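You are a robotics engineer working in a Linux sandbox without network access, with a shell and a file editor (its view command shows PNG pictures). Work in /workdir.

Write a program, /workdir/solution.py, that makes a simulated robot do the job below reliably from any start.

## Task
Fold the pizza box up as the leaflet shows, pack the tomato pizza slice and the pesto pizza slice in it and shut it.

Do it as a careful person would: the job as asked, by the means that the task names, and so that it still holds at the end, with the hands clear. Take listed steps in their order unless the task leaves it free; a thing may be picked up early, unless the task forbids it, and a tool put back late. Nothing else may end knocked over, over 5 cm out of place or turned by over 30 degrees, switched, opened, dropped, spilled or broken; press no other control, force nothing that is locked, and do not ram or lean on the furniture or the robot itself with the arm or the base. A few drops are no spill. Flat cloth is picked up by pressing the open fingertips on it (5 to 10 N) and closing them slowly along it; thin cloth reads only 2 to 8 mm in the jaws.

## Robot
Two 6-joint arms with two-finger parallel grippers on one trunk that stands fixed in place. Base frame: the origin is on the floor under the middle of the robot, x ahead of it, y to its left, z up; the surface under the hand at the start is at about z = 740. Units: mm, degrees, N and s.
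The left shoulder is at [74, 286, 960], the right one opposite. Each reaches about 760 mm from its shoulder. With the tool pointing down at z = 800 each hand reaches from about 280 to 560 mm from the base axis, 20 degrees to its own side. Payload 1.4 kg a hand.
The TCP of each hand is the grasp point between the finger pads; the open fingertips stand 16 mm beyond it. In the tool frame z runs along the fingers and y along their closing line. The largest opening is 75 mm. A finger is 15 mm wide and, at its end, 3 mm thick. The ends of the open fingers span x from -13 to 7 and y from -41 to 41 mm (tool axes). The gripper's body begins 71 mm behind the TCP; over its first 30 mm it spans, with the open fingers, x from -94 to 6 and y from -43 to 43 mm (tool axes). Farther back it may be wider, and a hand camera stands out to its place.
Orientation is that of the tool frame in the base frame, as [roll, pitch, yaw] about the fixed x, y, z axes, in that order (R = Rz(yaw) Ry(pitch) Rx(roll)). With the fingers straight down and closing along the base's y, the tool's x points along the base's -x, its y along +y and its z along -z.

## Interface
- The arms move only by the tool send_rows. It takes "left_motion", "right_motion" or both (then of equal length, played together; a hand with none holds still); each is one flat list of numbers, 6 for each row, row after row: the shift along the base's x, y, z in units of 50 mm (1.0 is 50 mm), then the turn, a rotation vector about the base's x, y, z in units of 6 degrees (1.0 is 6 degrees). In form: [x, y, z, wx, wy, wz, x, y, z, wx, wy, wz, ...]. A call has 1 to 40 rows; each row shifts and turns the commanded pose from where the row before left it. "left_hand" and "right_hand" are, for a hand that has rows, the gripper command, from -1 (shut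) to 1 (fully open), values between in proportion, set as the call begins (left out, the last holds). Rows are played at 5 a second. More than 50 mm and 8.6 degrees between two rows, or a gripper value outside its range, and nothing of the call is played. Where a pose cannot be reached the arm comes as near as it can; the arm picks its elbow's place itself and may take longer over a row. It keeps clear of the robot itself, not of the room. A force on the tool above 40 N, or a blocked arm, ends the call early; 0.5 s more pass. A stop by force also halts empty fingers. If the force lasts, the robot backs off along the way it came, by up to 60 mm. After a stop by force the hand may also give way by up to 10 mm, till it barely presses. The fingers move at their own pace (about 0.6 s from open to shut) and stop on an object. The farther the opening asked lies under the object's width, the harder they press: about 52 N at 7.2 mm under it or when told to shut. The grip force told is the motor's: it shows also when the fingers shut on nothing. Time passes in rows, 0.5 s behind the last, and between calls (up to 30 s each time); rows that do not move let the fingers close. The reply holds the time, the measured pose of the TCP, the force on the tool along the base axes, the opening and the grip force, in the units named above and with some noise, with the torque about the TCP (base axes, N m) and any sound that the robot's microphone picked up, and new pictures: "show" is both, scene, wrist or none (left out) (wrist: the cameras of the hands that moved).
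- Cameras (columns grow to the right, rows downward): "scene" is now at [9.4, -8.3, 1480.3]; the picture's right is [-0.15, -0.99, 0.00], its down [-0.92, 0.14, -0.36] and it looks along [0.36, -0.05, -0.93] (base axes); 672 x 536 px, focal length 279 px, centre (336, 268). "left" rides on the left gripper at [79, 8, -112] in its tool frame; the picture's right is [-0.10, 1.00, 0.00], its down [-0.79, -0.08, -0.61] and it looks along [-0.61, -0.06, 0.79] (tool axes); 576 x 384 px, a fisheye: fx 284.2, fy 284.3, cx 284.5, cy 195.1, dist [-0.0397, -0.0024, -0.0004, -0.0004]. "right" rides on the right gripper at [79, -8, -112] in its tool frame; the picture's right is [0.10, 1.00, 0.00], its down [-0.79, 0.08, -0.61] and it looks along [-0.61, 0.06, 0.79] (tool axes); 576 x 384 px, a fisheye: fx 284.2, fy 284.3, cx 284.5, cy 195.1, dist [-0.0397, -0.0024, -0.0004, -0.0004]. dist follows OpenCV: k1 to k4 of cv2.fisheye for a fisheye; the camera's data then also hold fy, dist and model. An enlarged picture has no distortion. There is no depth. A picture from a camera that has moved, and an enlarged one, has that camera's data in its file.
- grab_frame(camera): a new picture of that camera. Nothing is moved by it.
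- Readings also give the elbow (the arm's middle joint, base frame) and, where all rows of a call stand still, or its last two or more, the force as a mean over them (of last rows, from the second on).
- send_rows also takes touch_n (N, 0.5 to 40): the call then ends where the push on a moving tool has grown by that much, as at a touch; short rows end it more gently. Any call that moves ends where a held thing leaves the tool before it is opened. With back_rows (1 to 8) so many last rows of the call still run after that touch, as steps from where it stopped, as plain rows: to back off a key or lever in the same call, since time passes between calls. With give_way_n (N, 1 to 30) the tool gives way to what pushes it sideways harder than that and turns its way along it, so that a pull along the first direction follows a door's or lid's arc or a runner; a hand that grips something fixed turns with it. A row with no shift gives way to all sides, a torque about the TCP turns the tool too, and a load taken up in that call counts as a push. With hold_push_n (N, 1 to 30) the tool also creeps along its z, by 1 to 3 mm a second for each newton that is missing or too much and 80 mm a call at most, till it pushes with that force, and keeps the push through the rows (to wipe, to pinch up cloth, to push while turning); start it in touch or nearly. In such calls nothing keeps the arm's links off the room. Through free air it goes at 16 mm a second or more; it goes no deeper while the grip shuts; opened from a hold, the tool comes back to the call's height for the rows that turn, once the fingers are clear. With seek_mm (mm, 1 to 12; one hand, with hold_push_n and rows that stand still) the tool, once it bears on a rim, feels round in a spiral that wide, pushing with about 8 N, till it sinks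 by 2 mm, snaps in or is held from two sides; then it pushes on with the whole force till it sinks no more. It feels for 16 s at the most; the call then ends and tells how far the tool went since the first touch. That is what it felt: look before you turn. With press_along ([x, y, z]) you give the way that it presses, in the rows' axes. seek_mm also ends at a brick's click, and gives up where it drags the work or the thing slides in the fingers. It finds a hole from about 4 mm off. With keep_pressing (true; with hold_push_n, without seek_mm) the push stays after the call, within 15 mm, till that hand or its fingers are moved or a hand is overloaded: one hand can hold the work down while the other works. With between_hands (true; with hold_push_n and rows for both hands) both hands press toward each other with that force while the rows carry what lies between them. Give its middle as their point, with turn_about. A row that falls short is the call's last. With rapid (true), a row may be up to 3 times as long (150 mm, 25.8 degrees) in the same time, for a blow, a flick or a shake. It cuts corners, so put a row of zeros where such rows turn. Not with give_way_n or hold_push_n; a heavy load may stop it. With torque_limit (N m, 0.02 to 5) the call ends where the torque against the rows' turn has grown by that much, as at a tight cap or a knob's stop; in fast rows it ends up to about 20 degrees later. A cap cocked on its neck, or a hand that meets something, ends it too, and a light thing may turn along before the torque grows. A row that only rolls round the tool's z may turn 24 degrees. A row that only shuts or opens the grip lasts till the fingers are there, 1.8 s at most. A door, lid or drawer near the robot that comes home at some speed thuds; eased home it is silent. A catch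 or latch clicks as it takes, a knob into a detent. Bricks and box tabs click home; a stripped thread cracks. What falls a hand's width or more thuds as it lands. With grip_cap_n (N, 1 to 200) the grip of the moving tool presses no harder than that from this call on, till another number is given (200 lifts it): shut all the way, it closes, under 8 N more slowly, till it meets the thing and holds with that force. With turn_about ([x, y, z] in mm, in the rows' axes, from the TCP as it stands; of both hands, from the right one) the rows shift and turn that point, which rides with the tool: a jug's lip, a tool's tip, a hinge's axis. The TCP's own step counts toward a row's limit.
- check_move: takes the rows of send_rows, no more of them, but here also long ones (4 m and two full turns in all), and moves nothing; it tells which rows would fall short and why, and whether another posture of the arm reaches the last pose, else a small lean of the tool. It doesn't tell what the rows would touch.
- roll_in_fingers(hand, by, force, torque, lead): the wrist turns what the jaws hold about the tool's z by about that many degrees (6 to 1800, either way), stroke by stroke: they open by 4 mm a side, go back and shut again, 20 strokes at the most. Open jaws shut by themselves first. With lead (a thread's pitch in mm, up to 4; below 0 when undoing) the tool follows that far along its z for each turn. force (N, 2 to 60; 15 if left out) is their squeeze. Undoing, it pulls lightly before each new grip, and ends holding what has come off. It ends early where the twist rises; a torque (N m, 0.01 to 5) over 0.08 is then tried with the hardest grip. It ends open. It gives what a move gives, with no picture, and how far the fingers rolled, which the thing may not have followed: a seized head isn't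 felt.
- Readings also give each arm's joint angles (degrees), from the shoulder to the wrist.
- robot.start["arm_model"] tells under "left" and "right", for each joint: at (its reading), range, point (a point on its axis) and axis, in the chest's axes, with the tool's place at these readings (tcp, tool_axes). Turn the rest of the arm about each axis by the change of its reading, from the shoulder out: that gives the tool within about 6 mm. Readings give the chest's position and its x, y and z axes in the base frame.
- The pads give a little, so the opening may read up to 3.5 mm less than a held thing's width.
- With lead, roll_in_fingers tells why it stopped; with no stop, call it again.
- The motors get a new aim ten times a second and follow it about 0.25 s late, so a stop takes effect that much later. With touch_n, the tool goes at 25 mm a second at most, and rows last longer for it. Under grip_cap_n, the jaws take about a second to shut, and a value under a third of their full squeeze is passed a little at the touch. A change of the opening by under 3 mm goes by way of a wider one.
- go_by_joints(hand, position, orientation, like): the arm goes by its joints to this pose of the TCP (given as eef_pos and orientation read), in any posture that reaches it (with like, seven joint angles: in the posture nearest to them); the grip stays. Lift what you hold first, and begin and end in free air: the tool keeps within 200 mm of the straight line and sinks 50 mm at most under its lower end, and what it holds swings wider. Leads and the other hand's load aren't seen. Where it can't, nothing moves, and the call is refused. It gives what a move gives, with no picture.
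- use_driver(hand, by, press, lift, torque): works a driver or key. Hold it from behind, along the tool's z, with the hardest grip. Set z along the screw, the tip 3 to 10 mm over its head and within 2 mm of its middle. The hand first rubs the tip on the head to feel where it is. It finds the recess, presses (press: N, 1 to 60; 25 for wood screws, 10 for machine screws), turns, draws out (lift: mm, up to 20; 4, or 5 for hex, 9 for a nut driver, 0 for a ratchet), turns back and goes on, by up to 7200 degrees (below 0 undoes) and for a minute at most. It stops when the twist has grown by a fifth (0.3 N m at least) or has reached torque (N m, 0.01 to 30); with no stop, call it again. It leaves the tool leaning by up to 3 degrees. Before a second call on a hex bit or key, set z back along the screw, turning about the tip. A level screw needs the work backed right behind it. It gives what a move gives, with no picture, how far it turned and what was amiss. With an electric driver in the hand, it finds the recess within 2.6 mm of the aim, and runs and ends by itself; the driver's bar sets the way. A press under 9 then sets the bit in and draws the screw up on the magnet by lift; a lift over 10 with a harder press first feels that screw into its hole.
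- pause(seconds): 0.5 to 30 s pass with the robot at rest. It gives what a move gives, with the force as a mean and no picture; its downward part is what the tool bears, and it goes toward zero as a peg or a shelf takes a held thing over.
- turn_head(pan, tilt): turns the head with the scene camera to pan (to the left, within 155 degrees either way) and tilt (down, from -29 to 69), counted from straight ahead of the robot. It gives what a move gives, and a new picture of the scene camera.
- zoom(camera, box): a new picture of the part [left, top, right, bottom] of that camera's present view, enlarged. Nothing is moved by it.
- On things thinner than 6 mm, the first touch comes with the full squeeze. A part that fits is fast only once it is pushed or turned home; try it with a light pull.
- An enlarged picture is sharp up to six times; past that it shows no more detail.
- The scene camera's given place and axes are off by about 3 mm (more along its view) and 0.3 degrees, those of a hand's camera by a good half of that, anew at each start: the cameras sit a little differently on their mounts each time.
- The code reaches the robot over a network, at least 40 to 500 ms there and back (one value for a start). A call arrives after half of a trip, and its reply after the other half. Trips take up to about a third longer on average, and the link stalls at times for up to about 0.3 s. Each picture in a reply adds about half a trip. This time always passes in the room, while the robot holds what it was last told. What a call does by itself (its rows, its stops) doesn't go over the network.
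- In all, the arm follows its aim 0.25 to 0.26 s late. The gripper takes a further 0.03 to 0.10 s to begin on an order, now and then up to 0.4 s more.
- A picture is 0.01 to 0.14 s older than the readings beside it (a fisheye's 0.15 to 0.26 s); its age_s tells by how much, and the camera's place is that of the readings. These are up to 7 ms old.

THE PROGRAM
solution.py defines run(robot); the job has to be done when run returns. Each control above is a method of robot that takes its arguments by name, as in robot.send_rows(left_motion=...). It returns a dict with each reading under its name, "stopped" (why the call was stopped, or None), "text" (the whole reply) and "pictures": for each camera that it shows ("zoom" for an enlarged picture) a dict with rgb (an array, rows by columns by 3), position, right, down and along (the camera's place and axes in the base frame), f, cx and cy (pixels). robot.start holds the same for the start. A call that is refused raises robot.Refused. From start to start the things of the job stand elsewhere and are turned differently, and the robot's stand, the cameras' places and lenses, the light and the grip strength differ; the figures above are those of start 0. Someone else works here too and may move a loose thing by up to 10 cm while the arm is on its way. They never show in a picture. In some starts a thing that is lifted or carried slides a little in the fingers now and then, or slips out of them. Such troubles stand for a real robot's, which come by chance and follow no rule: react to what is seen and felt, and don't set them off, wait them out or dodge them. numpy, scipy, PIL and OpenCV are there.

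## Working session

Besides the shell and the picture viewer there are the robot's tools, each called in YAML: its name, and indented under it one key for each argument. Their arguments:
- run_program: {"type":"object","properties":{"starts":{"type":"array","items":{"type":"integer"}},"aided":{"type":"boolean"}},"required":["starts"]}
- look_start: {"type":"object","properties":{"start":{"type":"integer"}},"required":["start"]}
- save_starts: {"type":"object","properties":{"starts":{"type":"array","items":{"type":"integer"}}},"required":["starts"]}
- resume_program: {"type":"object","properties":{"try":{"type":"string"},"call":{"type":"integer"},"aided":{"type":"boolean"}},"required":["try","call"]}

Start 0 reads:
time_s: 0.0
left_eef_pos: [270.6, 41.3, 952.0]
left_orientation: [-179.9, 0.3, 179.8]
left_wrist_force: [0.0, 0.0, -0.4]
left_moment: [-0.01, -0.01, -0.03]
left_grip_width: 74.9
left_grasp_force: 0.1
left_joint angles: [45.5, 19.9, 0.0, 87.4, 72.4, 90.2, 45.4]
left_elbow: [139.2, 221.1, 1210.7]
right_eef_pos: [304.4, -306.5, 951.2]
right_orientation: [179.8, 0.2, -179.7]
right_wrist_force: [-0.3, -0.9, 0.2]
right_moment: [-0.01, 0.0, -0.04]
right_grip_width: 75.1
right_grasp_force: 0.1
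right_joint angles: [-1.3, 3.8, 0.0, 107.1, 68.9, 89.8, -1.7]
right_elbow: [96.6, -302.5, 1223.6]
chest position: [-0.0, -0.0, 960.0]
chest axes: [[1.0, -0.0004, 0.0], [0.0004, 1.0, 0.0], [0.0, 0.0, 1.0]]
head pan, tilt: [-8.5, 68.7]
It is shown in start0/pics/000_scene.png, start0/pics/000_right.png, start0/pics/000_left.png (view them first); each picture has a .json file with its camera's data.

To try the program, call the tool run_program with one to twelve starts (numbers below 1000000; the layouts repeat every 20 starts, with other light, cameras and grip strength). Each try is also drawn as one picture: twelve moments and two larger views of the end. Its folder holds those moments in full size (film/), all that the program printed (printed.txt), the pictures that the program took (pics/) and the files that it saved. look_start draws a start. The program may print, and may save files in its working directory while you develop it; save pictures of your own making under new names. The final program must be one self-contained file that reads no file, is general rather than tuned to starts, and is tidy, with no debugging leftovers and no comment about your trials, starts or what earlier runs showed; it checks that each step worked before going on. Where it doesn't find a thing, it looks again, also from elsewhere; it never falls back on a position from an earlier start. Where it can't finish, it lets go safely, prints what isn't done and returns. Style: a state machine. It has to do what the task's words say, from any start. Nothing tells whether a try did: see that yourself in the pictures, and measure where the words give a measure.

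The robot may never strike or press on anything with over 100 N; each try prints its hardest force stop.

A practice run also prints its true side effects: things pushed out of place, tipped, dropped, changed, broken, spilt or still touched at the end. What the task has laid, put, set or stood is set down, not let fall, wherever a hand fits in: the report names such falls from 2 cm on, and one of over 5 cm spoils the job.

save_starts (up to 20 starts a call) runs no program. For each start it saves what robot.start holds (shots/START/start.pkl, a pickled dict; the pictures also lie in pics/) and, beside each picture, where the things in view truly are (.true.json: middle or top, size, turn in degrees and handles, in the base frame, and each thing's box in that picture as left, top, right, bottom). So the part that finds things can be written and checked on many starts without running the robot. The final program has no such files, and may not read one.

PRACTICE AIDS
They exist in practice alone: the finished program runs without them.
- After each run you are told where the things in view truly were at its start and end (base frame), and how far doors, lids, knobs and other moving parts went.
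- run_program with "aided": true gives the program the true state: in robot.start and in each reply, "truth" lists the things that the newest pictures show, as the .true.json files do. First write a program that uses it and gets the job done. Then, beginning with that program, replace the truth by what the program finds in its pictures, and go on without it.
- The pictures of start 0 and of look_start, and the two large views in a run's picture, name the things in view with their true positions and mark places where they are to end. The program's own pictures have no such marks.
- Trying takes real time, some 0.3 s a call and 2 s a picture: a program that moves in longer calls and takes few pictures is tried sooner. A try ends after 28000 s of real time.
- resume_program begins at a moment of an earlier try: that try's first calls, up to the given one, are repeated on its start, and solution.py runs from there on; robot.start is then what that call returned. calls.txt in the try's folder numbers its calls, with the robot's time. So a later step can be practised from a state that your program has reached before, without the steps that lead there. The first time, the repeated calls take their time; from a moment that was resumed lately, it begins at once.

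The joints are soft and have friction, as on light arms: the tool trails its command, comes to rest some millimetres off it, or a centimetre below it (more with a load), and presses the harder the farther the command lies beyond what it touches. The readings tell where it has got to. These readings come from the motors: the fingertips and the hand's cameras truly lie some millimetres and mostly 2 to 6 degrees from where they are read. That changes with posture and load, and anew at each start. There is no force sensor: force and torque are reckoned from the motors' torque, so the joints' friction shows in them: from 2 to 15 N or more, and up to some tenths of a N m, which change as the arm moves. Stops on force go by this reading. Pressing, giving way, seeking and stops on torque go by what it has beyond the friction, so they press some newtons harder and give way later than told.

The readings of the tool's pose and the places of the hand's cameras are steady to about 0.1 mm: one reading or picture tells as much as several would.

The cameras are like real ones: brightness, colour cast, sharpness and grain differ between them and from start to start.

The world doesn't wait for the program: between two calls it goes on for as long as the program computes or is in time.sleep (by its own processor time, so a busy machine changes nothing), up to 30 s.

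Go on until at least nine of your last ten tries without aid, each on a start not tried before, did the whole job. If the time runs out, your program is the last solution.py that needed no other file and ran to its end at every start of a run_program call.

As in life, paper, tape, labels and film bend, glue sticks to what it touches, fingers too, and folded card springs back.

```bash
cd /workdir; ls -laR . | head -50; cat start0/pics/*.json; nproc; free -g; python3 -c "import sys, numpy, scipy, cv2, PIL; print(sys.version, numpy.__version__, scipy.__version__, cv2.__version__, PIL.__version__)"
```

```text
.:
total 16
drwxr-xr-x  4 agent agent 4096 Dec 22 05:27 .
drwxr-xr-x 22 root  root  4096 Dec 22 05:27 ..
drwxr-xr-x  2 agent agent 4096 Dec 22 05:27 pics
drwxr-xr-x  3 agent agent 4096 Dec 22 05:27 start0

./pics:
total 8
drwxr-xr-x 2 agent agent 4096 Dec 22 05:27 .
drwxr-xr-x 4 agent agent 4096 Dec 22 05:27 ..

./start0:
total 12
drwxr-xr-x 3 agent agent 4096 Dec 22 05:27 .
drwxr-xr-x 4 agent agent 4096 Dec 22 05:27 ..
drwxr-xr-x 2 agent agent 4096 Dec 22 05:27 pics

./start0/pics:
total 1072
drwxr-xr-x 2 agent agent   4096 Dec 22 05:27 .
drwxr-xr-x 3 agent agent   4096 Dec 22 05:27 ..
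-rw-r--r-- 1 agent agent    274 Jan  1  1970 000_left.json
-rw-r--r-- 1 agent agent 296619 Jan  1  1970 000_left.png
-rw-r--r-- 1 agent agent    275 Jan  1  1970 000_right.json
-rw-r--r-- 1 agent agent 299623 Jan  1  1970 000_right.png
-rw-r--r-- 1 agent agent    194 Jan  1  1970 000_scene.json
-rw-r--r-- 1 agent agent 473301 Jan  1  1970 000_scene.png
{"position": [191.2, 50.2, 1063.5], "right": [0.102, 0.9948, 0.0008], "down": [0.7829, -0.0808, 0.6168], "along": [0.6137, -0.0623, -0.7871], "f": 284.2, "cx": 284.5, "cy": 195.1, "fy": 284.3, "dist": [-0.0397, -0.0024, -0.0004, -0.0004], "model": "fisheye", "age_s": 0.191}{"position": [224.7, -314.7, 1063.2], "right": [-0.1021, 0.9948, 0.0053], "down": [0.7847, 0.0773, 0.615], "along": [0.6113, 0.0669, -0.7886], "f": 284.2, "cx": 284.5, "cy": 195.1, "fy": 284.3, "dist": [-0.0397, -0.0024, -0.0004, -0.0004], "model": "fisheye", "age_s": 0.172}{"position": [9.4, -8.3, 1480.3], "right": [-0.1484, -0.9889, 0.0], "down": [-0.9213, 0.1382, -0.3635], "along": [0.3595, -0.0539, -0.9316], "f": 279.1, "cx": 336.0, "cy": 268.0, "age_s": 0.115}2
               total        used        free      shared  buff/cache   available
Mem:               3           0           3           0           0           3
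Swap:              0           0           0
3.13.15 (main, Aug  5 2026, 12:25:43) [GCC 15.3.0] 2.3.5 1.16.1 4.12.0 12.3.0
```

View /workdir/start0/pics/000_scene.png

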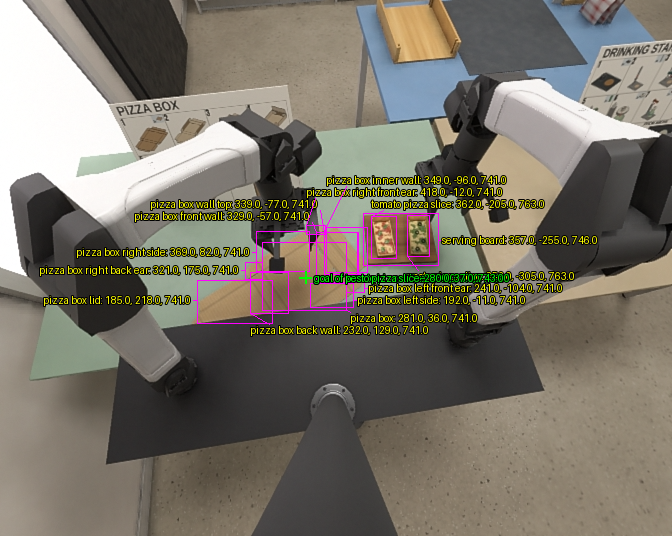

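View /workdir/start0/pics/000_right.png

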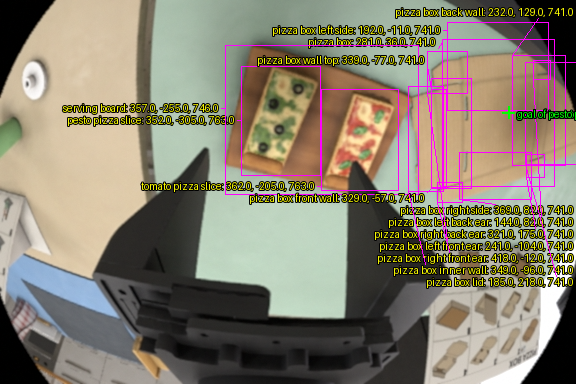

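View /workdir/start0/pics/000_left.png

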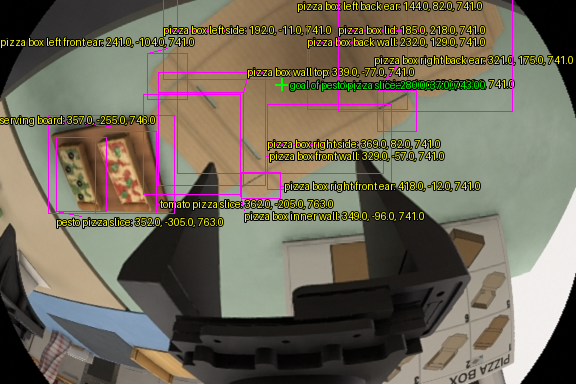

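save_starts:
  starts: [0,1,2,3,4,5,6,7,8,9,10,11,12,13,14,15,16,17,18,19]

```text
shots/0: start.pkl, pics/000_scene.true.json, pics/000_right.true.json, pics/000_left.true.json
shots/1: start.pkl, pics/000_scene.true.json, pics/000_right.true.json, pics/000_left.true.json
shots/2: start.pkl, pics/000_scene.true.json, pics/000_right.true.json, pics/000_left.true.json
shots/3: start.pkl, pics/000_scene.true.json, pics/000_right.true.json, pics/000_left.true.json
shots/4: start.pkl, pics/000_scene.true.json, pics/000_right.true.json, pics/000_left.true.json
shots/5: start.pkl, pics/000_scene.true.json, pics/000_right.true.json, pics/000_left.true.json
shots/6: start.pkl, pics/000_scene.true.json, pics/000_right.true.json, pics/000_left.true.json
shots/7: start.pkl, pics/000_scene.true.json, pics/000_right.true.json, pics/000_left.true.json
shots/8: start.pkl, pics/000_scene.true.json, pics/000_right.true.json, pics/000_left.true.json
shots/9: start.pkl, pics/000_scene.true.json, pics/000_right.true.json, pics/000_left.true.json
shots/10: start.pkl, pics/000_scene.true.json, pics/000_right.true.json, pics/000_left.true.json
shots/11: start.pkl, pics/000_scene.true.json, pics/000_right.true.json, pics/000_left.true.json
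shots/12: start.pkl, pics/000_scene.true.json, pics/000_right.true.json, pics/000_left.true.json
shots/13: start.pkl, pics/000_scene.true.json, pics/000_right.true.json, pics/000_left.true.json
shots/14: start.pkl, pics/000_scene.true.json, pics/000_right.true.json, pics/000_left.true.json
shots/15: start.pkl, pics/000_scene.true.json, pics/000_right.true.json, pics/000_left.true.json
shots/16: start.pkl, pics/000_scene.true.json, pics/000_right.true.json, pics/000_left.true.json
shots/17: start.pkl, pics/000_scene.true.json, pics/000_right.true.json, pics/000_left.true.json
shots/18: start.pkl, pics/000_scene.true.json, pics/000_right.true.json, pics/000_left.true.json
shots/19: start.pkl, pics/000_scene.true.json, pics/000_right.true.json, pics/000_left.true.json
```

```bash
cd /workdir; ls -R shots/0; cat shots/0/pics/000_scene.true.json; echo; python3 -c "
import pickle,pprint
s=pickle.load(open('shots/0/start.pkl','rb'))
for k,v in s.items():
    if k=='pictures':
        for c,p in v.items(): print(c,{a:(b if a!='rgb' else b.shape) for a,b in p.items()})
    else: print(k); pprint.pprint(v,width=200)
"
```

```text
shots/0:
pics
start.pkl

shots/0/pics:
000_left.json
000_left.png
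000_left.true.json
000_right.json
000_right.png
000_right.true.json
000_scene.json
000_scene.png
000_scene.true.json
{"time_s": 0.0, "things": [{"name": "pizza box", "centre": [281.0, 36.0, 741.0], "size": [163.0, 173.0, 3.0], "yaw": 28.0, "tilt": 0, "foot_top_z": [740.0, 743.0], "box": [262, 242, 346, 310]}, {"name": "tomato pizza slice", "centre": [362.0, -205.0, 763.0], "size": [125.0, 52.0, 22.0], "yaw": 177.0, "tilt": 0, "foot_top_z": [752.0, 773.0], "box": [371, 216, 396, 258]}, {"name": "pizza box inside", "top": [280.0, 37.0, 743.0], "size": [136.0, 136.0], "yaw": 28.0}, {"name": "pesto pizza slice", "centre": [352.0, -305.0, 763.0], "size": [125.0, 52.0, 22.0], "yaw": 170.0, "tilt": 0, "foot_top_z": [752.0, 773.0], "box": [407, 215, 429, 256]}, {"name": "serving board", "centre": [357.0, -255.0, 746.0], "size": [160.0, 200.0, 12.0], "yaw": 174.0, "tilt": 0, "foot_top_z": [740.0, 752.0], "box": [363, 213, 438, 265]}, {"name": "pizza box left side", "centre": [192.0, -11.0, 741.0], "moves": "turns", "axis": [-0.46, 0.89, 0.0], "pivot": [208.0, -2.0, 741.0], "now": 0.0, "shut_open": [90.0, 0.0], "box": [310, 283, 353, 307]}, {"name": "pizza box back wall", "centre": [232.0, 129.0, 741.0], "moves": "turns", "axis": [0.89, 0.46, 0.0], "pivot": [240.0, 113.0, 741.0], "now": -0.0, "shut_open": [90.0, 0.0], "box": [250, 272, 288, 313]}, {"name": "pizza box right side", "centre": [369.0, 82.0, 741.0], "moves": "turns", "axis": [0.46, -0.89, 0.0], "pivot": [353.0, 74.0, 741.0], "now": 0.0, "shut_open": [90.0, 0.0], "box": [256, 231, 309, 271]}, {"name": "pizza box front wall", "centre": [329.0, -57.0, 741.0], "moves": "turns", "axis": [-0.89, -0.46, 0.0], "pivot": [321.0, -41.0, 741.0], "now": -0.0, "shut_open": [90.0, 0.0], "box": [316, 232, 357, 282]}, {"name": "pizza box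 left back ear", "centre": [144.0, 82.0, 741.0], "handles": [[143.0, 99.0, 741.0]], "moves": "turns", "axis": [0.89, 0.46, 0.0], "pivot": [153.0, 63.0, 741.0], "now": 0.0, "shut_open": [90.0, 0.0]}, {"name": "pizza box wall top", "centre": [339.0, -77.0, 741.0], "moves": "turns", "axis": [-0.89, -0.46, 0.0], "pivot": [338.0, -74.0, 741.0], "now": 0.0, "shut_open": [90.0, 0.0], "box": [324, 232, 358, 274]}, {"name": "pizza box right back ear", "centre": [321.0, 175.0, 741.0], "handles": [[310.0, 186.0, 741.0]], "moves": "turns", "axis": [0.89, 0.46, 0.0], "pivot": [331.0, 156.0, 741.0], "now": 0.0, "shut_open": [90.0, 0.0], "box": [245, 262, 262, 279]}, {"name": "pizza box left front ear", "centre": [241.0, -104.0, 741.0], "handles": [[256.0, -116.0, 741.0]], "moves": "turns", "axis": [-0.89, -0.46, 0.0], "pivot": [230.0, -85.0, 741.0], "now": 0.0, "shut_open": [90.0, 0.0], "box": [346, 274, 364, 292]}, {"name": "pizza box right front ear", "centre": [418.0, -12.0, 741.0], "handles": [[422.0, -29.0, 741.0]], "moves": "turns", "axis": [-0.89, -0.46, 0.0], "pivot": [408.0, 9.0, 741.0], "now": 0.0, "shut_open": [90.0, 0.0], "box": [306, 225, 325, 234]}, {"name": "pizza box inner wall", "centre": [349.0, -96.0, 741.0], "handles": [[354.0, -105.0, 741.0]], "moves": "turns", "axis": [-0.89, -0.46, 0.0], "pivot": [341.0, -80.0, 741.0], "now": 0.0, "shut_open": [90.0, 0.0], "box": [326, 227, 367, 272]}, {"name": "pizza box lid", "centre": [185.0, 218.0, 741.0], "moves": "turns", "axis": [0.89, 0.46, 0.0], "pivot": [223.0, 145.0, 741.0], "now": 0.0, "shut_open": [90.0, 0.0], "box": [197, 280, 272, 323]}]}
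stopped
None
text
('time_s: 0.0\n'
 'left_eef_pos: [270.6, 41.3, 952.0]\n'
 'left_orientation: [-179.9, 0.3, 179.8]\n'
 'left_wrist_force: [0.0, 0.0, -0.4]\n'
 'left_moment: [-0.01, -0.01, -0.03]\n'
 'left_grip_width: 74.9\n'
 'left_grasp_force: 0.1\n'
 'left_joint angles: [45.5, 19.9, 0.0, 87.4, 72.4, 90.2, 45.4]\n'
 'left_elbow: [139.2, 221.1, 1210.7]\n'
 'right_eef_pos: [304.4, -306.5, 951.2]\n'
 'right_orientation: [179.8, 0.2, -179.7]\n'
 'right_wrist_force: [-0.3, -0.9, 0.2]\n'
 'right_moment: [-0.01, 0.0, -0.04]\n'
 'right_grip_width: 75.1\n'
 'right_grasp_force: 0.1\n'
 'right_joint angles: [-1.3, 3.8, 0.0, 107.1, 68.9, 89.8, -1.7]\n'
 'right_elbow: [96.6, -302.5, 1223.6]\n'
 'chest position: [-0.0, -0.0, 960.0]\n'
 'chest axes: [[1.0, -0.0004, 0.0], [0.0004, 1.0, 0.0], [0.0, 0.0, 1.0]]\n'
 'head pan, tilt: [-8.5, 68.7]')
time_s
0.0
left_eef_pos
[270.6, 41.3, 952.0]
left_orientation
[-179.9, 0.3, 179.8]
left_wrist_force
[0.0, 0.0, -0.4]
left_moment
[-0.01, -0.01, -0.03]
left_grip_width
74.9
left_grasp_force
0.1
left_joint angles
[45.5, 19.9, 0.0, 87.4, 72.4, 90.2, 45.4]
left_elbow
[139.2, 221.1, 1210.7]
right_eef_pos
[304.4, -306.5, 951.2]
right_orientation
[179.8, 0.2, -179.7]
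right_wrist_force
[-0.3, -0.9, 0.2]
right_moment
[-0.01, 0.0, -0.04]
right_grip_width
75.1
right_grasp_force
0.1
right_joint angles
[-1.3, 3.8, 0.0, 107.1, 68.9, 89.8, -1.7]
right_elbow
[96.6, -302.5, 1223.6]
chest position
[-0.0, -0.0, 960.0]
chest axes
[[1.0, -0.0004, 0.0], [0.0004, 1.0, 0.0], [0.0, 0.0, 1.0]]
head pan, tilt
[-8.5, 68.7]
scene {'position': array([   9.4,   -8.3, 1480.3]), 'right': array([-0.1484, -0.9889,  0.    ]), 'down': array([-0.9213,  0.1382, -0.3635]), 'along': array([ 0.3595, -0.0539, -0.9316]), 'f': 279.1, 'cx': 336.0, 'cy': 268.0, 'age_s': 0.115, 'rgb': (536, 672, 3)}
right {'position': array([ 224.7, -314.7, 1063.2]), 'right': array([-0.1021,  0.9948,  0.0053]), 'down': array([0.7847, 0.0773, 0.615 ]), 'along': array([ 0.6113,  0.0669, -0.7886]), 'f': 284.2, 'cx': 284.5, 'cy': 195.1, 'fy': 284.3, 'dist': array([-0.0397, -0.0024, -0.0004, -0.0004]), 'model': 'fisheye', 'age_s': 0.172, 'rgb': (384, 576, 3)}
left {'position': array([ 191.2,   50.2, 1063.5]), 'right': array([1.020e-01, 9.948e-01, 8.000e-04]), 'down': array([ 0.7829, -0.0808,  0.6168]), 'along': array([ 0.6137, -0.0623, -0.7871]), 'f': 284.2, 'cx': 284.5, 'cy': 195.1, 'fy': 284.3, 'dist': array([-0.0397, -0.0024, -0.0004, -0.0004]), 'model': 'fisheye', 'age_s': 0.191, 'rgb': (384, 576, 3)}
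arm_model
{'left': {'at': [45.53, 19.92, 0.0, 87.42, 72.37, 90.18, 45.36],
          'axis': [[0.0, 0.0, -1.0], [0.7137, 0.7005, 0.0], [0.0, 0.0, 0.0], [0.7137, 0.7005, 0.0], [0.7137, 0.7005, 0.0], [0.7005, -0.7137, 0.0051], [-0.0059, 0.0014, 1.0]],
          'point': [[60.0, 300.0, -40.9], [74.0, 285.7, 0.0], [74.0, 285.7, 0.0], [137.0, 221.5, 248.2], [313.4, 41.8, 232.4], [341.3, 13.4, 158.7], [313.8, 41.5, 123.1]],
          'range': [[-148.0, 173.0], [-88.0, 118.0], [0.0, 0.0], [2.0, 175.0], [-88.0, 88.0], [2.0, 178.0], [-118.0, 118.0]],
          'slides': [False, False, False, False, False, False, False],
          'tcp': [270.6, 41.5, -8.1],
          'tool_axes': [[-1.0, 0.0031, -0.0059], [0.0031, 1.0, -0.0014], [0.0059, -0.0014, -1.0]]},
 'right': {'at': [-1.33, 3.83, 0.0, 107.15, 68.87, 89.77, -1.67],
           'axis': [[0.0, 0.0, 1.0], [0.0233, 0.9997, 0.0], [0.0, 0.0, 0.0], [0.0233, 0.9997, 0.0], [0.0233, 0.9997, 0.0], [-0.9997, 0.0233, -0.0028], [0.0029, 0.004, -1.0]],
           'point': [[60.0, -300.0, -40.9], [80.0, -300.4, 0.0], [80.0, -300.4, 0.0], [97.6, -300.9, 263.4], [347.8, -306.7, 231.7], [387.5, -307.6, 157.8], [348.1, -306.6, 122.4]],
           'range': [[-148.0, 173.0], [-88.0, 118.0], [0.0, 0.0], [2.0, 175.0], [-88.0, 88.0], [2.0, 178.0], [-118.0, 118.0]],
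           'slides': [False, False, False, False, False, False, False],
           'tcp': [304.5, -306.3, -8.7],
           'tool_axes': [[-1.0, -0.0058, -0.0029], [-0.0058, 1.0, 0.004], [0.0029, 0.004, -1.0]]}}
```

```bash
cd /workdir; python3 -c "
import json,pickle
for i in range(20):
    t=json.load(open(f'shots/{i}/pics/000_scene.true.json'))['things']
    d={x['name']:x for x in t}
    s=pickle.load(open(f'shots/{i}/start.pkl','rb'))
    b=d.get('pizza box')
    print(i,'box',b['centre'],b['size'],b['yaw'],'lid',d['pizza box lid']['centre'] if 'pizza box lid' in d else None,'| L',s['left_eef_pos'],'R',s['right_eef_pos'],s['head pan, tilt'], s['chest position'])
    for n in d:
        if not n.startswith('pizza box'): print('     ',n,d[n].get('centre'),d[n].get('size'),d[n].get('yaw'))
"
python3 -c "
from PIL import Image
ims=[Image.open(f'/workdir/shots/{i}/pics/000_scene.png') for i in range(20)]
for k in range(2):
    W=Image.new('RGB',(672*3,400*3))
    for j in range(9):
        W.paste(ims[k*9+j].crop((0,30,672,430)),((j%3)*672,(j//3)*400))
    W.save(f'/tmp/m{k}.png')
"
```

```text
0 box [281.0, 36.0, 741.0] [163.0, 173.0, 3.0] 28.0 lid [185.0, 218.0, 741.0] | L [270.6, 41.3, 952.0] R [304.4, -306.5, 951.2] [-8.5, 68.7] [-0.0, -0.0, 960.0]
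      tomato pizza slice [362.0, -205.0, 763.0] [125.0, 52.0, 22.0] 177.0
      pesto pizza slice [352.0, -305.0, 763.0] [125.0, 52.0, 22.0] 170.0
      serving board [357.0, -255.0, 746.0] [160.0, 200.0, 12.0] 174.0
1 box [470.0, 170.0, 741.0] [163.0, 173.0, 3.0] 14.0 lid [421.0, 369.0, 741.0] | L [349.1, 184.6, 950.9] R [275.1, -445.2, 1006.5] [-5.0, 57.6] [0.1, -0.0, 960.1]
      tomato pizza slice [509.0, -116.0, 763.0] [125.0, 52.0, 22.0] 141.0
      pesto pizza slice [442.0, -190.0, 763.0] [125.0, 52.0, 22.0] 134.0
2 box [384.0, 166.0, 741.0] [163.0, 173.0, 3.0] 21.0 lid [312.0, 358.0, 741.0] | L [341.4, 196.6, 951.7] R [315.7, -104.8, 951.2] [15.1, 67.8] [-0.0, 0.3, 959.9]
      tomato pizza slice [326.0, -122.0, 763.0] [125.0, 52.0, 22.0] 117.0
      pesto pizza slice [234.0, -162.0, 763.0] [125.0, 52.0, 22.0] 110.0
      serving board [280.0, -142.0, 746.0] [160.0, 200.0, 12.0] 114.0
3 box [326.0, 73.0, 741.0] [163.0, 173.0, 3.0] 32.0 lid [217.0, 247.0, 741.0] | L [268.3, 55.5, 951.8] R [293.4, -560.7, 950.8] [1.4, 56.1] [0.0, -0.1, 959.9]
      tomato pizza slice [554.0, -265.0, 763.0] [125.0, 52.0, 22.0] 76.0
      pesto pizza slice [458.0, -235.0, 763.0] [125.0, 52.0, 22.0] 69.0
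4 box [445.0, 216.0, 741.0] [163.0, 173.0, 3.0] 2.0 lid None | L [303.5, 137.7, 991.4] R [277.8, -441.0, 978.5] [0.1, 63.6] [-0.1, 0.1, 959.9]
      tomato pizza slice [338.0, -87.0, 763.0] [125.0, 52.0, 22.0] -154.0
      pesto pizza slice [377.0, -179.0, 763.0] [125.0, 52.0, 22.0] -161.0
      slim beaker [450.0, -640.0, 796.0] [58.0, 58.0, 112.0] -90.0
      beaker ring [307.0, -689.0, 748.0] [127.0, 69.0, 16.0] -82.0
      serving board [358.0, -133.0, 746.0] [160.0, 200.0, 12.0] -157.0
5 box [324.0, 276.0, 741.0] [163.0, 173.0, 3.0] 33.0 lid [211.0, 448.0, 741.0] | L [333.4, 288.3, 995.6] R [272.3, -2.2, 951.1] [7.5, 65.6] [0.0, 0.0, 959.8]
      tomato pizza slice [334.0, -157.0, 763.0] [125.0, 52.0, 22.0] -57.0
      pesto pizza slice [421.0, -108.0, 763.0] [125.0, 52.0, 22.0] -64.0
      serving board [377.0, -133.0, 746.0] [160.0, 200.0, 12.0] -60.0
6 box [356.0, 120.0, 741.0] [163.0, 173.0, 3.0] 1.0 lid [353.0, 326.0, 741.0] | L [360.5, 475.3, 953.1] R [286.8, -569.4, 953.1] [7.2, 56.8] [0.3, 0.1, 960.1]
      tomato pizza slice [458.0, -245.0, 763.0] [125.0, 52.0, 22.0] -113.0
      pesto pizza slice [547.0, -290.0, 763.0] [125.0, 52.0, 22.0] -120.0
      slim beaker [400.0, -790.0, 796.0] [58.0, 58.0, 112.0] -90.0
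      beaker ring [256.0, -839.0, 748.0] [127.0, 69.0, 16.0] -82.0
      spacer tube [430.0, -900.0, 790.0] [25.0, 25.0, 100.0] -90.0
      leaflet [656.0, 231.0, 873.0] [420.0, 193.0, 265.0] -80.0
      serving board [502.0, -267.0, 746.0] [160.0, 200.0, 12.0] -116.0
7 box [251.0, 49.0, 741.0] [163.0, 173.0, 3.0] -23.0 lid [330.0, 238.0, 741.0] | L [302.1, 395.0, 954.3] R [318.3, -276.5, 971.7] [-11.2, 68.1] [-0.0, -0.0, 959.9]
      tomato pizza slice [309.0, -332.0, 763.0] [125.0, 52.0, 22.0] 17.0
      pesto pizza slice [286.0, -235.0, 763.0] [125.0, 52.0, 22.0] 10.0
      serving board [297.0, -283.0, 746.0] [160.0, 200.0, 12.0] 14.0
8 box [290.0, 194.0, 741.0] [163.0, 173.0, 3.0] 49.0 lid None | L [290.2, 166.0, 983.3] R [335.6, -514.7, 952.1] [9.1, 61.2] [-0.3, -0.1, 960.1]
      tomato pizza slice [433.0, -151.0, 763.0] [125.0, 52.0, 22.0] -104.0
      pesto pizza slice [529.0, -180.0, 763.0] [125.0, 52.0, 22.0] -111.0
      slim beaker [400.0, -690.0, 796.0] [58.0, 58.0, 112.0] -90.0
      beaker ring [257.0, -739.0, 748.0] [127.0, 69.0, 16.0] -82.0
9 box [283.0, 131.0, 741.0] [163.0, 173.0, 3.0] 10.0 lid [248.0, 333.0, 741.0] | L [305.4, 137.1, 988.3] R [298.3, -147.6, 990.1] [1.5, 68.6] [-0.0, 0.1, 960.3]
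      tomato pizza slice [291.0, -133.0, 763.0] [125.0, 52.0, 22.0] -141.0
      pesto pizza slice [350.0, -214.0, 763.0] [125.0, 52.0, 22.0] -148.0
      serving board [320.0, -173.0, 746.0] [160.0, 200.0, 12.0] -144.0
10 box [303.0, 47.0, 741.0] [163.0, 173.0, 3.0] -16.0 lid [360.0, 244.0, 741.0] | L [326.8, 75.9, 950.4] R [330.1, -215.9, 951.1] [-8.5, 68.4] [-0.1, -0.1, 959.8]
      tomato pizza slice [360.0, -261.0, 763.0] [125.0, 52.0, 22.0] 93.0
      pesto pizza slice [260.0, -262.0, 763.0] [125.0, 52.0, 22.0] 86.0
      serving board [310.0, -261.0, 746.0] [160.0, 200.0, 12.0] 90.0
11 box [311.0, 158.0, 741.0] [163.0, 173.0, 3.0] 20.0 lid [240.0, 350.0, 741.0] | L [316.5, 114.0, 950.8] R [266.4, -457.1, 972.5] [-1.4, 62.0] [0.0, -0.2, 960.0]
      tomato pizza slice [493.0, -206.0, 763.0] [125.0, 52.0, 22.0] 104.0
      pesto pizza slice [395.0, -224.0, 763.0] [125.0, 52.0, 22.0] 97.0
12 box [413.0, 233.0, 741.0] [163.0, 173.0, 3.0] -30.0 lid None | L [309.4, 123.6, 998.7] R [267.7, -452.6, 989.2] [16.5, 60.0] [-0.2, -0.0, 960.0]
      tomato pizza slice [512.0, -158.0, 763.0] [125.0, 52.0, 22.0] -128.0
      pesto pizza slice [587.0, -223.0, 763.0] [125.0, 52.0, 22.0] -135.0
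      slim beaker [450.0, -690.0, 796.0] [58.0, 58.0, 112.0] -90.0
      beaker ring [307.0, -739.0, 748.0] [127.0, 69.0, 16.0] -82.0
13 box [392.0, 174.0, 741.0] [163.0, 173.0, 3.0] 14.0 lid [343.0, 373.0, 741.0] | L [338.2, 204.2, 985.0] R [275.9, -448.1, 997.4] [4.7, 61.8] [0.1, -0.1, 959.8]
      tomato pizza slice [507.0, -149.0, 763.0] [125.0, 52.0, 22.0] 128.0
      pesto pizza slice [425.0, -206.0, 763.0] [125.0, 52.0, 22.0] 121.0
14 box [363.0, 202.0, 741.0] [163.0, 173.0, 3.0] -16.0 lid None | L [288.4, 168.7, 1005.4] R [356.9, -488.1, 950.8] [16.2, 60.8] [0.1, 0.1, 959.9]
      tomato pizza slice [617.0, -100.0, 763.0] [125.0, 52.0, 22.0] 61.0
      pesto pizza slice [532.0, -48.0, 763.0] [125.0, 52.0, 22.0] 54.0
      slim beaker [500.0, -640.0, 796.0] [58.0, 58.0, 112.0] -90.0
      beaker ring [357.0, -689.0, 748.0] [127.0, 69.0, 16.0] -82.0
15 box [342.0, 265.0, 741.0] [163.0, 173.0, 3.0] -7.0 lid [365.0, 469.0, 741.0] | L [308.4, 248.2, 1000.7] R [292.7, -414.1, 996.0] [6.8, 60.1] [0.0, 0.1, 960.1]
      tomato pizza slice [589.0, -79.0, 763.0] [125.0, 52.0, 22.0] 75.0
      pesto pizza slice [494.0, -47.0, 763.0] [125.0, 52.0, 22.0] 68.0
16 box [410.0, 166.0, 741.0] [163.0, 173.0, 3.0] -8.0 lid None | L [293.8, 158.2, 1011.6] R [339.4, -510.1, 949.9] [-0.3, 58.6] [0.2, 0.1, 959.8]
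      tomato pizza slice [579.0, -154.0, 763.0] [125.0, 52.0, 22.0] 41.0
      pesto pizza slice [518.0, -75.0, 763.0] [125.0, 52.0, 22.0] 34.0
      slim beaker [500.0, -690.0, 796.0] [58.0, 58.0, 112.0] -90.0
      beaker ring [357.0, -739.0, 748.0] [127.0, 69.0, 16.0] -82.0
17 box [401.0, 150.0, 741.0] [163.0, 173.0, 3.0] -3.0 lid [413.0, 355.0, 741.0] | L [342.6, 198.4, 950.9] R [333.4, -517.1, 950.3] [2.2, 62.3] [0.1, 0.1, 960.0]
      tomato pizza slice [472.0, -193.0, 763.0] [125.0, 52.0, 22.0] 101.0
      pesto pizza slice [373.0, -207.0, 763.0] [125.0, 52.0, 22.0] 94.0
      slim beaker [450.0, -690.0, 796.0] [58.0, 58.0, 112.0] -90.0
18 box [452.0, 62.0, 741.0] [163.0, 173.0, 3.0] -13.0 lid [497.0, 262.0, 741.0] | L [287.2, 426.8, 951.1] R [344.3, -192.7, 951.5] [0.6, 60.1] [-0.0, -0.0, 959.9]
      tomato pizza slice [501.0, -224.0, 763.0] [125.0, 52.0, 22.0] 92.0
      pesto pizza slice [401.0, -222.0, 763.0] [125.0, 52.0, 22.0] 85.0
      serving board [451.0, -223.0, 746.0] [160.0, 200.0, 12.0] 89.0
19 box [341.0, 104.0, 741.0] [163.0, 173.0, 3.0] -22.0 lid [419.0, 293.0, 741.0] | L [316.2, 104.9, 989.1] R [253.2, -471.1, 989.3] [-0.4, 61.8] [0.1, -0.1, 960.0]
      tomato pizza slice [489.0, -169.0, 763.0] [125.0, 52.0, 22.0] -129.0
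      pesto pizza slice [563.0, -236.0, 763.0] [125.0, 52.0, 22.0] -136.0
```

View /tmp/m0.png

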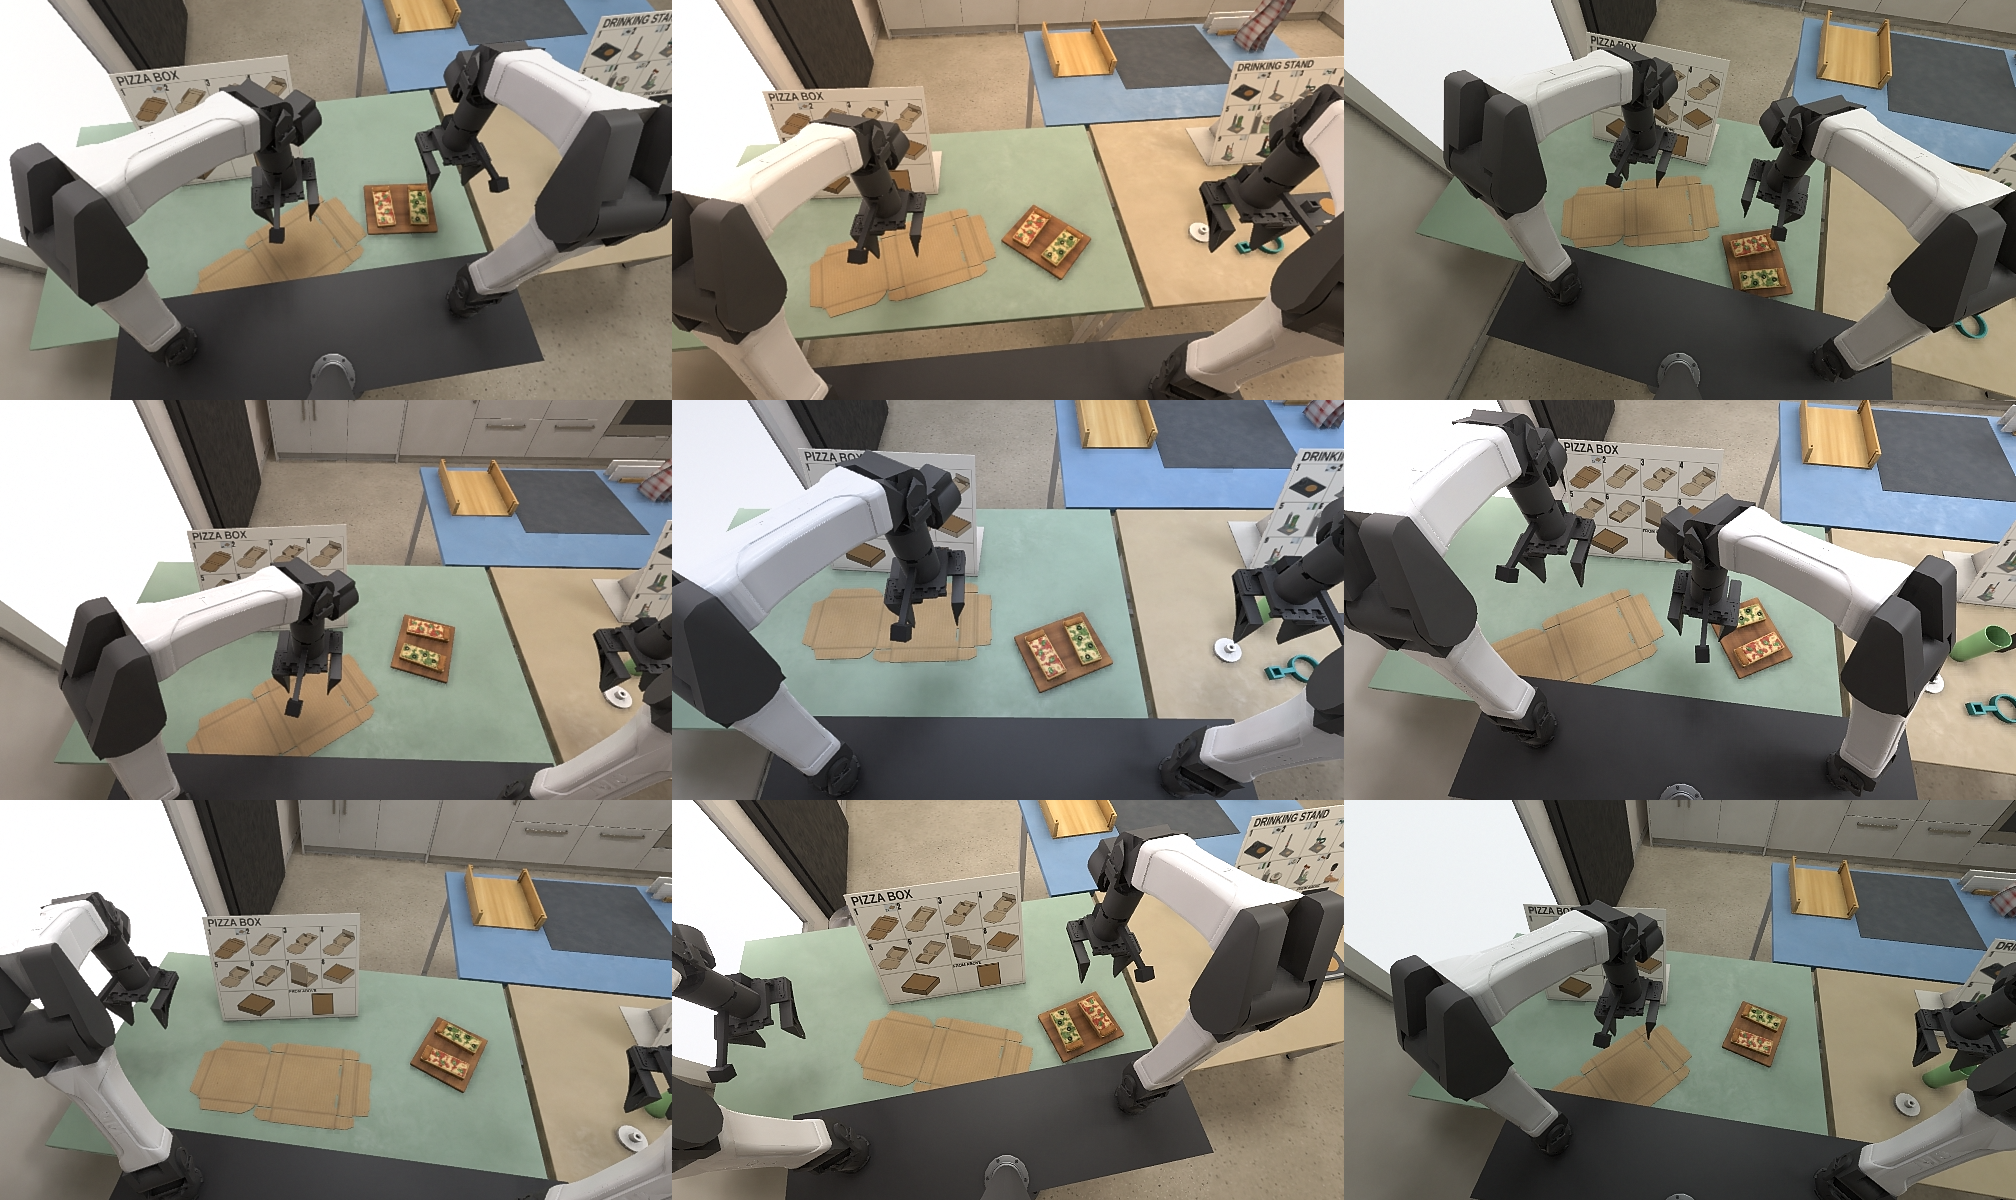

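```bash
cd /workdir; cat > solution.py <<'EOF'
def run(robot):
    print([a for a in dir(robot) if not a.startswith('_')])
    for box in ([195,135,365,260],[205,150,285,210],[280,150,360,210],[205,185,285,245],[280,185,360,245],[180,255,385,370],[260,265,380,365],[180,260,290,350],[400,235,495,330]):
        r=robot.zoom(camera='scene',box=box)
        print(r['text'], {k:{a:(b if a!='rgb' else b.shape) for a,b in v.items()} for k,v in r['pictures'].items()})
    print(r.keys())
    print(robot.start['truth'])
EOF
```

```text
(no output)
```

run_program:
  starts: [6]
  aided: true

```text
start 6: the program ran to its end; ended at 3 s after 9 calls; force stops 0; side effects: none; picture: runs/002_start6/film.png
truly, at the start (base frame, mm): pizza box middle [356.0, 120.0, 741.0], turned 1.0 degrees; tomato pizza slice middle [458.0, -245.0, 763.0], turned -113.0 degrees; pizza box inside top [356.0, 122.0, 743.0], turned 1.0 degrees; pesto pizza slice middle [547.0, -290.0, 763.0], turned -120.0 degrees; pizza box lid flap middle [352.0, 421.0, 741.0], turned to 0.0 degrees (shut 90.0, open 0.0); pizza box lid middle [353.0, 326.0, 741.0], turned to 0.0 degrees (shut 90.0, open 0.0); pizza box right lid wing middle [444.0, 330.0, 741.0], turned to 0.0 degrees (shut 90.0, open 0.0); pizza box left lid wing middle [262.0, 327.0, 741.0], turned to 0.0 degrees (shut 90.0, open 0.0); slim beaker middle [400.0, -790.0, 796.0], turned -90.0 degrees; pizza box back wall middle [354.0, 226.0, 741.0], turned to -0.0 degrees (shut 90.0, open 0.0); pizza box right back ear middle [454.0, 226.0, 741.0], turned to 0.0 degrees (shut 90.0, open 0.0); beaker ring middle [256.0, -839.0, 748.0], turned -82.0 degrees; pizza box left back ear middle [255.0, 223.0, 741.0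], turned to 0.0 degrees (shut 90.0, open 0.0); spacer tube middle [430.0, -900.0, 790.0], turned -90.0 degrees; leaflet middle [656.0, 231.0, 873.0], turned -80.0 degrees; serving board middle [502.0, -267.0, 746.0], turned -116.0 degrees
truly, at the end (base frame, mm): pizza box middle [356.0, 120.0, 741.0], turned 1.0 degrees; tomato pizza slice middle [458.0, -245.0, 763.0], turned -113.0 degrees; pizza box inside top [356.0, 122.0, 743.0], turned 1.0 degrees; pesto pizza slice middle [547.0, -290.0, 763.0], turned -120.0 degrees; pizza box lid flap middle [352.0, 421.0, 741.0], turned to 0.0 degrees (shut 90.0, open 0.0); pizza box lid middle [353.0, 326.0, 741.0], turned to 0.0 degrees (shut 90.0, open 0.0); pizza box right lid wing middle [444.0, 330.0, 741.0], turned to 0.0 degrees (shut 90.0, open 0.0); pizza box left lid wing middle [262.0, 327.0, 741.0], turned to 0.0 degrees (shut 90.0, open 0.0); slim beaker middle [400.0, -790.0, 796.0], turned -90.0 degrees; pizza box back wall middle [354.0, 226.0, 741.0], turned to -0.0 degrees (shut 90.0, open 0.0); pizza box right back ear middle [454.0, 226.0, 741.0], turned to 0.0 degrees (shut 90.0, open 0.0); beaker ring middle [256.0, -839.0, 748.0], turned -82.0 degrees; pizza box left back ear middle [255.0, 223.0, 741.0], turned to 0.0 degrees (shut 90.0, open 0.0); spacer tube middle [430.0, -900.0, 790.0], turned -90.0 degrees; leaflet middle [656.0, 231.0, 873.0], turned -80.0 degrees; serving board middle [502.0, -267.0, 746.0], turned -116.0 degrees
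truly, parts that move: pizza box lid flap turns from 90 (shut) to 0 (open) degrees: 0 at the start, 0 to 0 on the way, 0 at the end; pizza box lid turns from 90 (shut) to 0 (open) degrees: 0 at the start, 0 to 0 on the way, 0 at the end; pizza box right lid wing turns from 90 (shut) to 0 (open) degrees: 0 at the start, 0 to 0 on the way, 0 at the end; pizza box left lid wing turns from 90 (shut) to 0 (open) degrees: 0 at the start, 0 to 0 on the way, 0 at the end; pizza box back wall turns from 90 (shut) to 0 (open) degrees: -0 at the start, -0 to -0 on the way, -0 at the end; pizza box right back ear turns from 90 (shut) to 0 (open) degrees: 0 at the start, 0 to 0 on the way, 0 at the end; pizza box left back ear turns from 90 (shut) to 0 (open) degrees: 0 at the start, 0 to 0 on the way, 0 at the end
ze': [125.0, 52.0, 22.0], 'yaw': -113.0, 'tilt': 0, 'foot_top_z': [752.0, 773.0]}, {'name': 'pizza box inside', 'top': [356.0, 122.0, 743.0], 'size': [136.0, 136.0], 'yaw': 1.0}, {'name': 'pesto pizza slice', 'centre': [547.0, -290.0, 763.0], 'size': [125.0, 52.0, 22.0], 'yaw': -120.0, 'tilt': 0, 'foot_top_z': [752.0, 773.0]}, {'name': 'pizza box lid flap', 'centre': [352.0, 421.0, 741.0], 'handles': [[351.0, 428.0, 741.0]], 'moves': 'turns', 'axis': [1.0, 0.01, 0.0], 'pivot': [352.0, 407.0, 741.0], 'now': 0.0, 'shut_open': [90.0, 0.0]}, {'name': 'pizza box lid', 'centre': [353.0, 326.0, 741.0], 'moves': 'turns', 'axis': [1.0, 0.01, 0.0], 'pivot': [354.0, 244.0, 741.0], 'now': 0.0, 'shut_open': [90.0, 0.0]}, {'name': 'pizza box right lid wing', 'centre': [444.0, 330.0, 741.0], 'handles': [[451.0, 337.0, 741.0]], 'moves': 'turns', 'axis': [0.01, -1.0, 0.0], 'pivot': [430.0, 327.0, 741.0], 'now': 0.0, 'shut_open': [90.0, 0.0]}, {'name': 'pizza box left lid wing', 'centre':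 [262.0, 327.0, 741.0], 'handles': [[255.0, 334.0, 741.0]], 'moves': 'turns', 'axis': [-0.01, 1.0, 0.0], 'pivot': [276.0, 325.0, 741.0], 'now': 0.0, 'shut_open': [90.0, 0.0]}, {'name': 'slim beaker', 'centre': [400.0, -790.0, 796.0], 'size': [58.0, 58.0, 112.0], 'yaw': -90.0, 'tilt': 0, 'foot_top_z': [740.0, 852.0]}, {'name': 'pizza box back wall', 'centre': [354.0, 226.0, 741.0], 'moves': 'turns', 'axis': [1.0, 0.01, 0.0], 'pivot': [355.0, 207.0, 741.0], 'now': -0.0, 'shut_open': [90.0, 0.0]}, {'name': 'pizza box right back ear', 'centre': [454.0, 226.0, 741.0], 'handles': [[450.0, 242.0, 741.0]], 'moves': 'turns', 'axis': [1.0, 0.01, 0.0], 'pivot': [455.0, 205.0, 741.0], 'now': 0.0, 'shut_open': [90.0, 0.0]}, {'name': 'beaker ring', 'centre': [256.0, -839.0, 748.0], 'size': [127.0, 69.0, 16.0], 'yaw': -82.0, 'tilt': 0, 'foot_top_z': [740.0, 756.0]}, {'name': 'pizza box left back ear', 'centre': [255.0, 223.0, 741.0], 'handles': [[262.0, 239.0, 741.0]], 'moves': 'turns', 'axis': [1.0, 0.01, 0.0], 'pivot': [254.0, 202.0, 741.0], 'now': 0.0, 'shut_open': [90.0, 0.0]}, {'name': 'spacer tube', 'centre': [430.0, -900.0, 790.0], 'size': [25.0, 25.0, 100.0], 'yaw': -90.0, 'tilt': 0, 'foot_top_z': [740.0, 840.0]}, {'name': 'leaflet', 'centre': [656.0, 231.0, 873.0], 'size': [420.0, 193.0, 265.0], 'yaw': -80.0, 'tilt': 0, 'foot_top_z': [740.0, 1005.0]}, {'name': 'serving board', 'centre': [502.0, -267.0, 746.0], 'size': [160.0, 200.0, 12.0], 'yaw': -116.0, 'tilt': 0, 'foot_top_z': [740.0, 752.0]}]
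```

```bash
cd /workdir; ls -R runs; head -c 3000 runs/002_start6/printed.txt; cat runs/002_start6/calls.txt
```

```text
runs:
002_start6

runs/002_start6:
calls.txt
film
film.png
pics
printed.txt
solution.py

runs/002_start6/film:
00_0s.png
01_0s.png
02_0s.png
03_0s.png
04_0s.png
05_0s.png
06_3s.png
07_3s.png
08_3s.png
09_3s.png
10_3s.png
11_3s.png

runs/002_start6/pics:
000_left.json
000_left.png
000_right.json
000_right.png
000_scene.json
000_scene.png
001_zoom.json
001_zoom.png
002_zoom.json
002_zoom.png
003_zoom.json
003_zoom.png
004_zoom.json
004_zoom.png
005_zoom.json
005_zoom.png
006_zoom.json
006_zoom.png
007_zoom.json
007_zoom.png
008_zoom.json
008_zoom.png
009_zoom.json
009_zoom.png
['Refused', 'start']
3.95 times; it has an f, cx and cy of its own {'zoom': {'position': array([  23.6,    8.8, 1493.4]), 'right': array([ 0.1252, -0.9921,  0.    ]), 'down': array([-0.8305, -0.1048, -0.5471]), 'along': array([ 0.5428,  0.0685, -0.8371]), 'f': 1189.7, 'cx': 557.4, 'cy': 546.7, 'age_s': 0.028, 'rgb': (536, 672, 3)}}
8.40 times; it has an f, cx and cy of its own {'zoom': {'position': array([  23.6,    8.8, 1493.4]), 'right': array([ 0.1252, -0.9921,  0.    ]), 'down': array([-0.8305, -0.1048, -0.5471]), 'along': array([ 0.5428,  0.0685, -0.8371]), 'f': 2528.1, 'cx': 1100.4, 'cy': 1007.2, 'age_s': 0.026, 'rgb': (536, 672, 3)}}
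8.40 times; it has an f, cx and cy of its own {'zoom': {'position': array([  23.6,    8.8, 1493.4]), 'right': array([ 0.1251, -0.9921,  0.    ]), 'down': array([-0.8305, -0.1048, -0.5471]), 'along': array([ 0.5428,  0.0685, -0.8371]), 'f': 2528.1, 'cx': 470.4, 'cy': 1007.2, 'age_s': 0.047, 'rgb': (536, 672, 3)}}
8.40 times; it has an f, cx and cy of its own {'zoom': {'position': array([  23.6,    8.8, 1493.4]), 'right': array([ 0.1251, -0.9921,  0.    ]), 'down': array([-0.8305, -0.1048, -0.5471]), 'along': array([ 0.5428,  0.0685, -0.8371]), 'f': 2528.1, 'cx': 1100.4, 'cy': 713.2, 'age_s': 0.048, 'rgb': (536, 672, 3)}}
8.40 times; it has an f, cx and cy of its own {'zoom': {'position': array([  23.6,    8.8, 1493.4]), 'right': array([ 0.1251, -0.9921,  0.    ]), 'down': array([-0.8305, -0.1048, -0.5471]), 'along': array([ 0.5428,  0.0685, -0.8371]), 'f': 2528.1, 'cx': 470.4, 'cy': 713.2, 'age_s': 0.036, 'rgb': (536, 672, 3)}}
3.28 times; it has an f, cx and cy of its own {'zoom': {'position': array([  23.6,    8.8, 1493.4]), 'right': array([ 0.1251, -0.9921,  0.    ]), 'down': array([-0.8305, -0.1048, -0.5471]), 'along': array([ 0.5428,  0.0685, -0.8371]), 'f': 986.6, 'cx': 511.4, 'cy': 122.1, 'age_s': 0.034, 'rgb': (536, 672, 3)}}
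5.36 times; it has an f, cx and cy of its own {'zoom': {'position': array([  23.6,    8.8, 1493.4]), 'right': array([ 0.1251, -0.9921,  0.    ]), 'down': array([-0.8305, -0.1048, -0.5471]), 'along': array([ 0.5428,  0.0685, -0.8371]), 'f': 1613.2, 'cx': 421.8, 'cy': 16.1, 'age_s': 0.022, 'rgb': (536, 672, 3)}}
5.95 times; it has an f, cx and cy of its own {'zoom': {'position': array([  23.6,    8.8, 1493.4]), 'right': array([ 0.1251, -0.9921,  0.    ]), 'down': array([-0.8305, -0.1048, -0.5471]), 'along': array([ 0.5428,  0.0685, -0.8371]), 'f': 1792.4, 'cx': 937.5, 'cy': 47.6, 'age_s': 0.053, 'rgb': (536, 672, 3)}}
5.64 times; it has an f, cx and cy of its own {'zoom': {'position': array([  23.6,    8.8, 1493.4]), 'right': array([ 0.1251, -0.9921,  0.    ]), 'down': array([-0.8305, -0.1048, -0.5471]), 'along': array([ 0.5428,  0.0685, -0.8371]), 'f': 1698.1, 'cx': -293.1, 'cy': 186.2, 'age_s': 0.031, 'rgb': (536, 672, 3)}}
dict_keys(['stopped', 'text', '5.64 times; it has an f, cx and cy of its own', 'truth', 'pictures'])
[{'name': 'pizza box', 'centre': [356.0, 120.0, 741.0], 'si1 0.1 s zoom
2 0.5 s zoom
3 0.8 s zoom
4 1.1 s zoom
5 1.4 s zoom
6 1.8 s zoom
7 2.2 s zoom
8 2.5 s zoom
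9 2.8 s zoom
```

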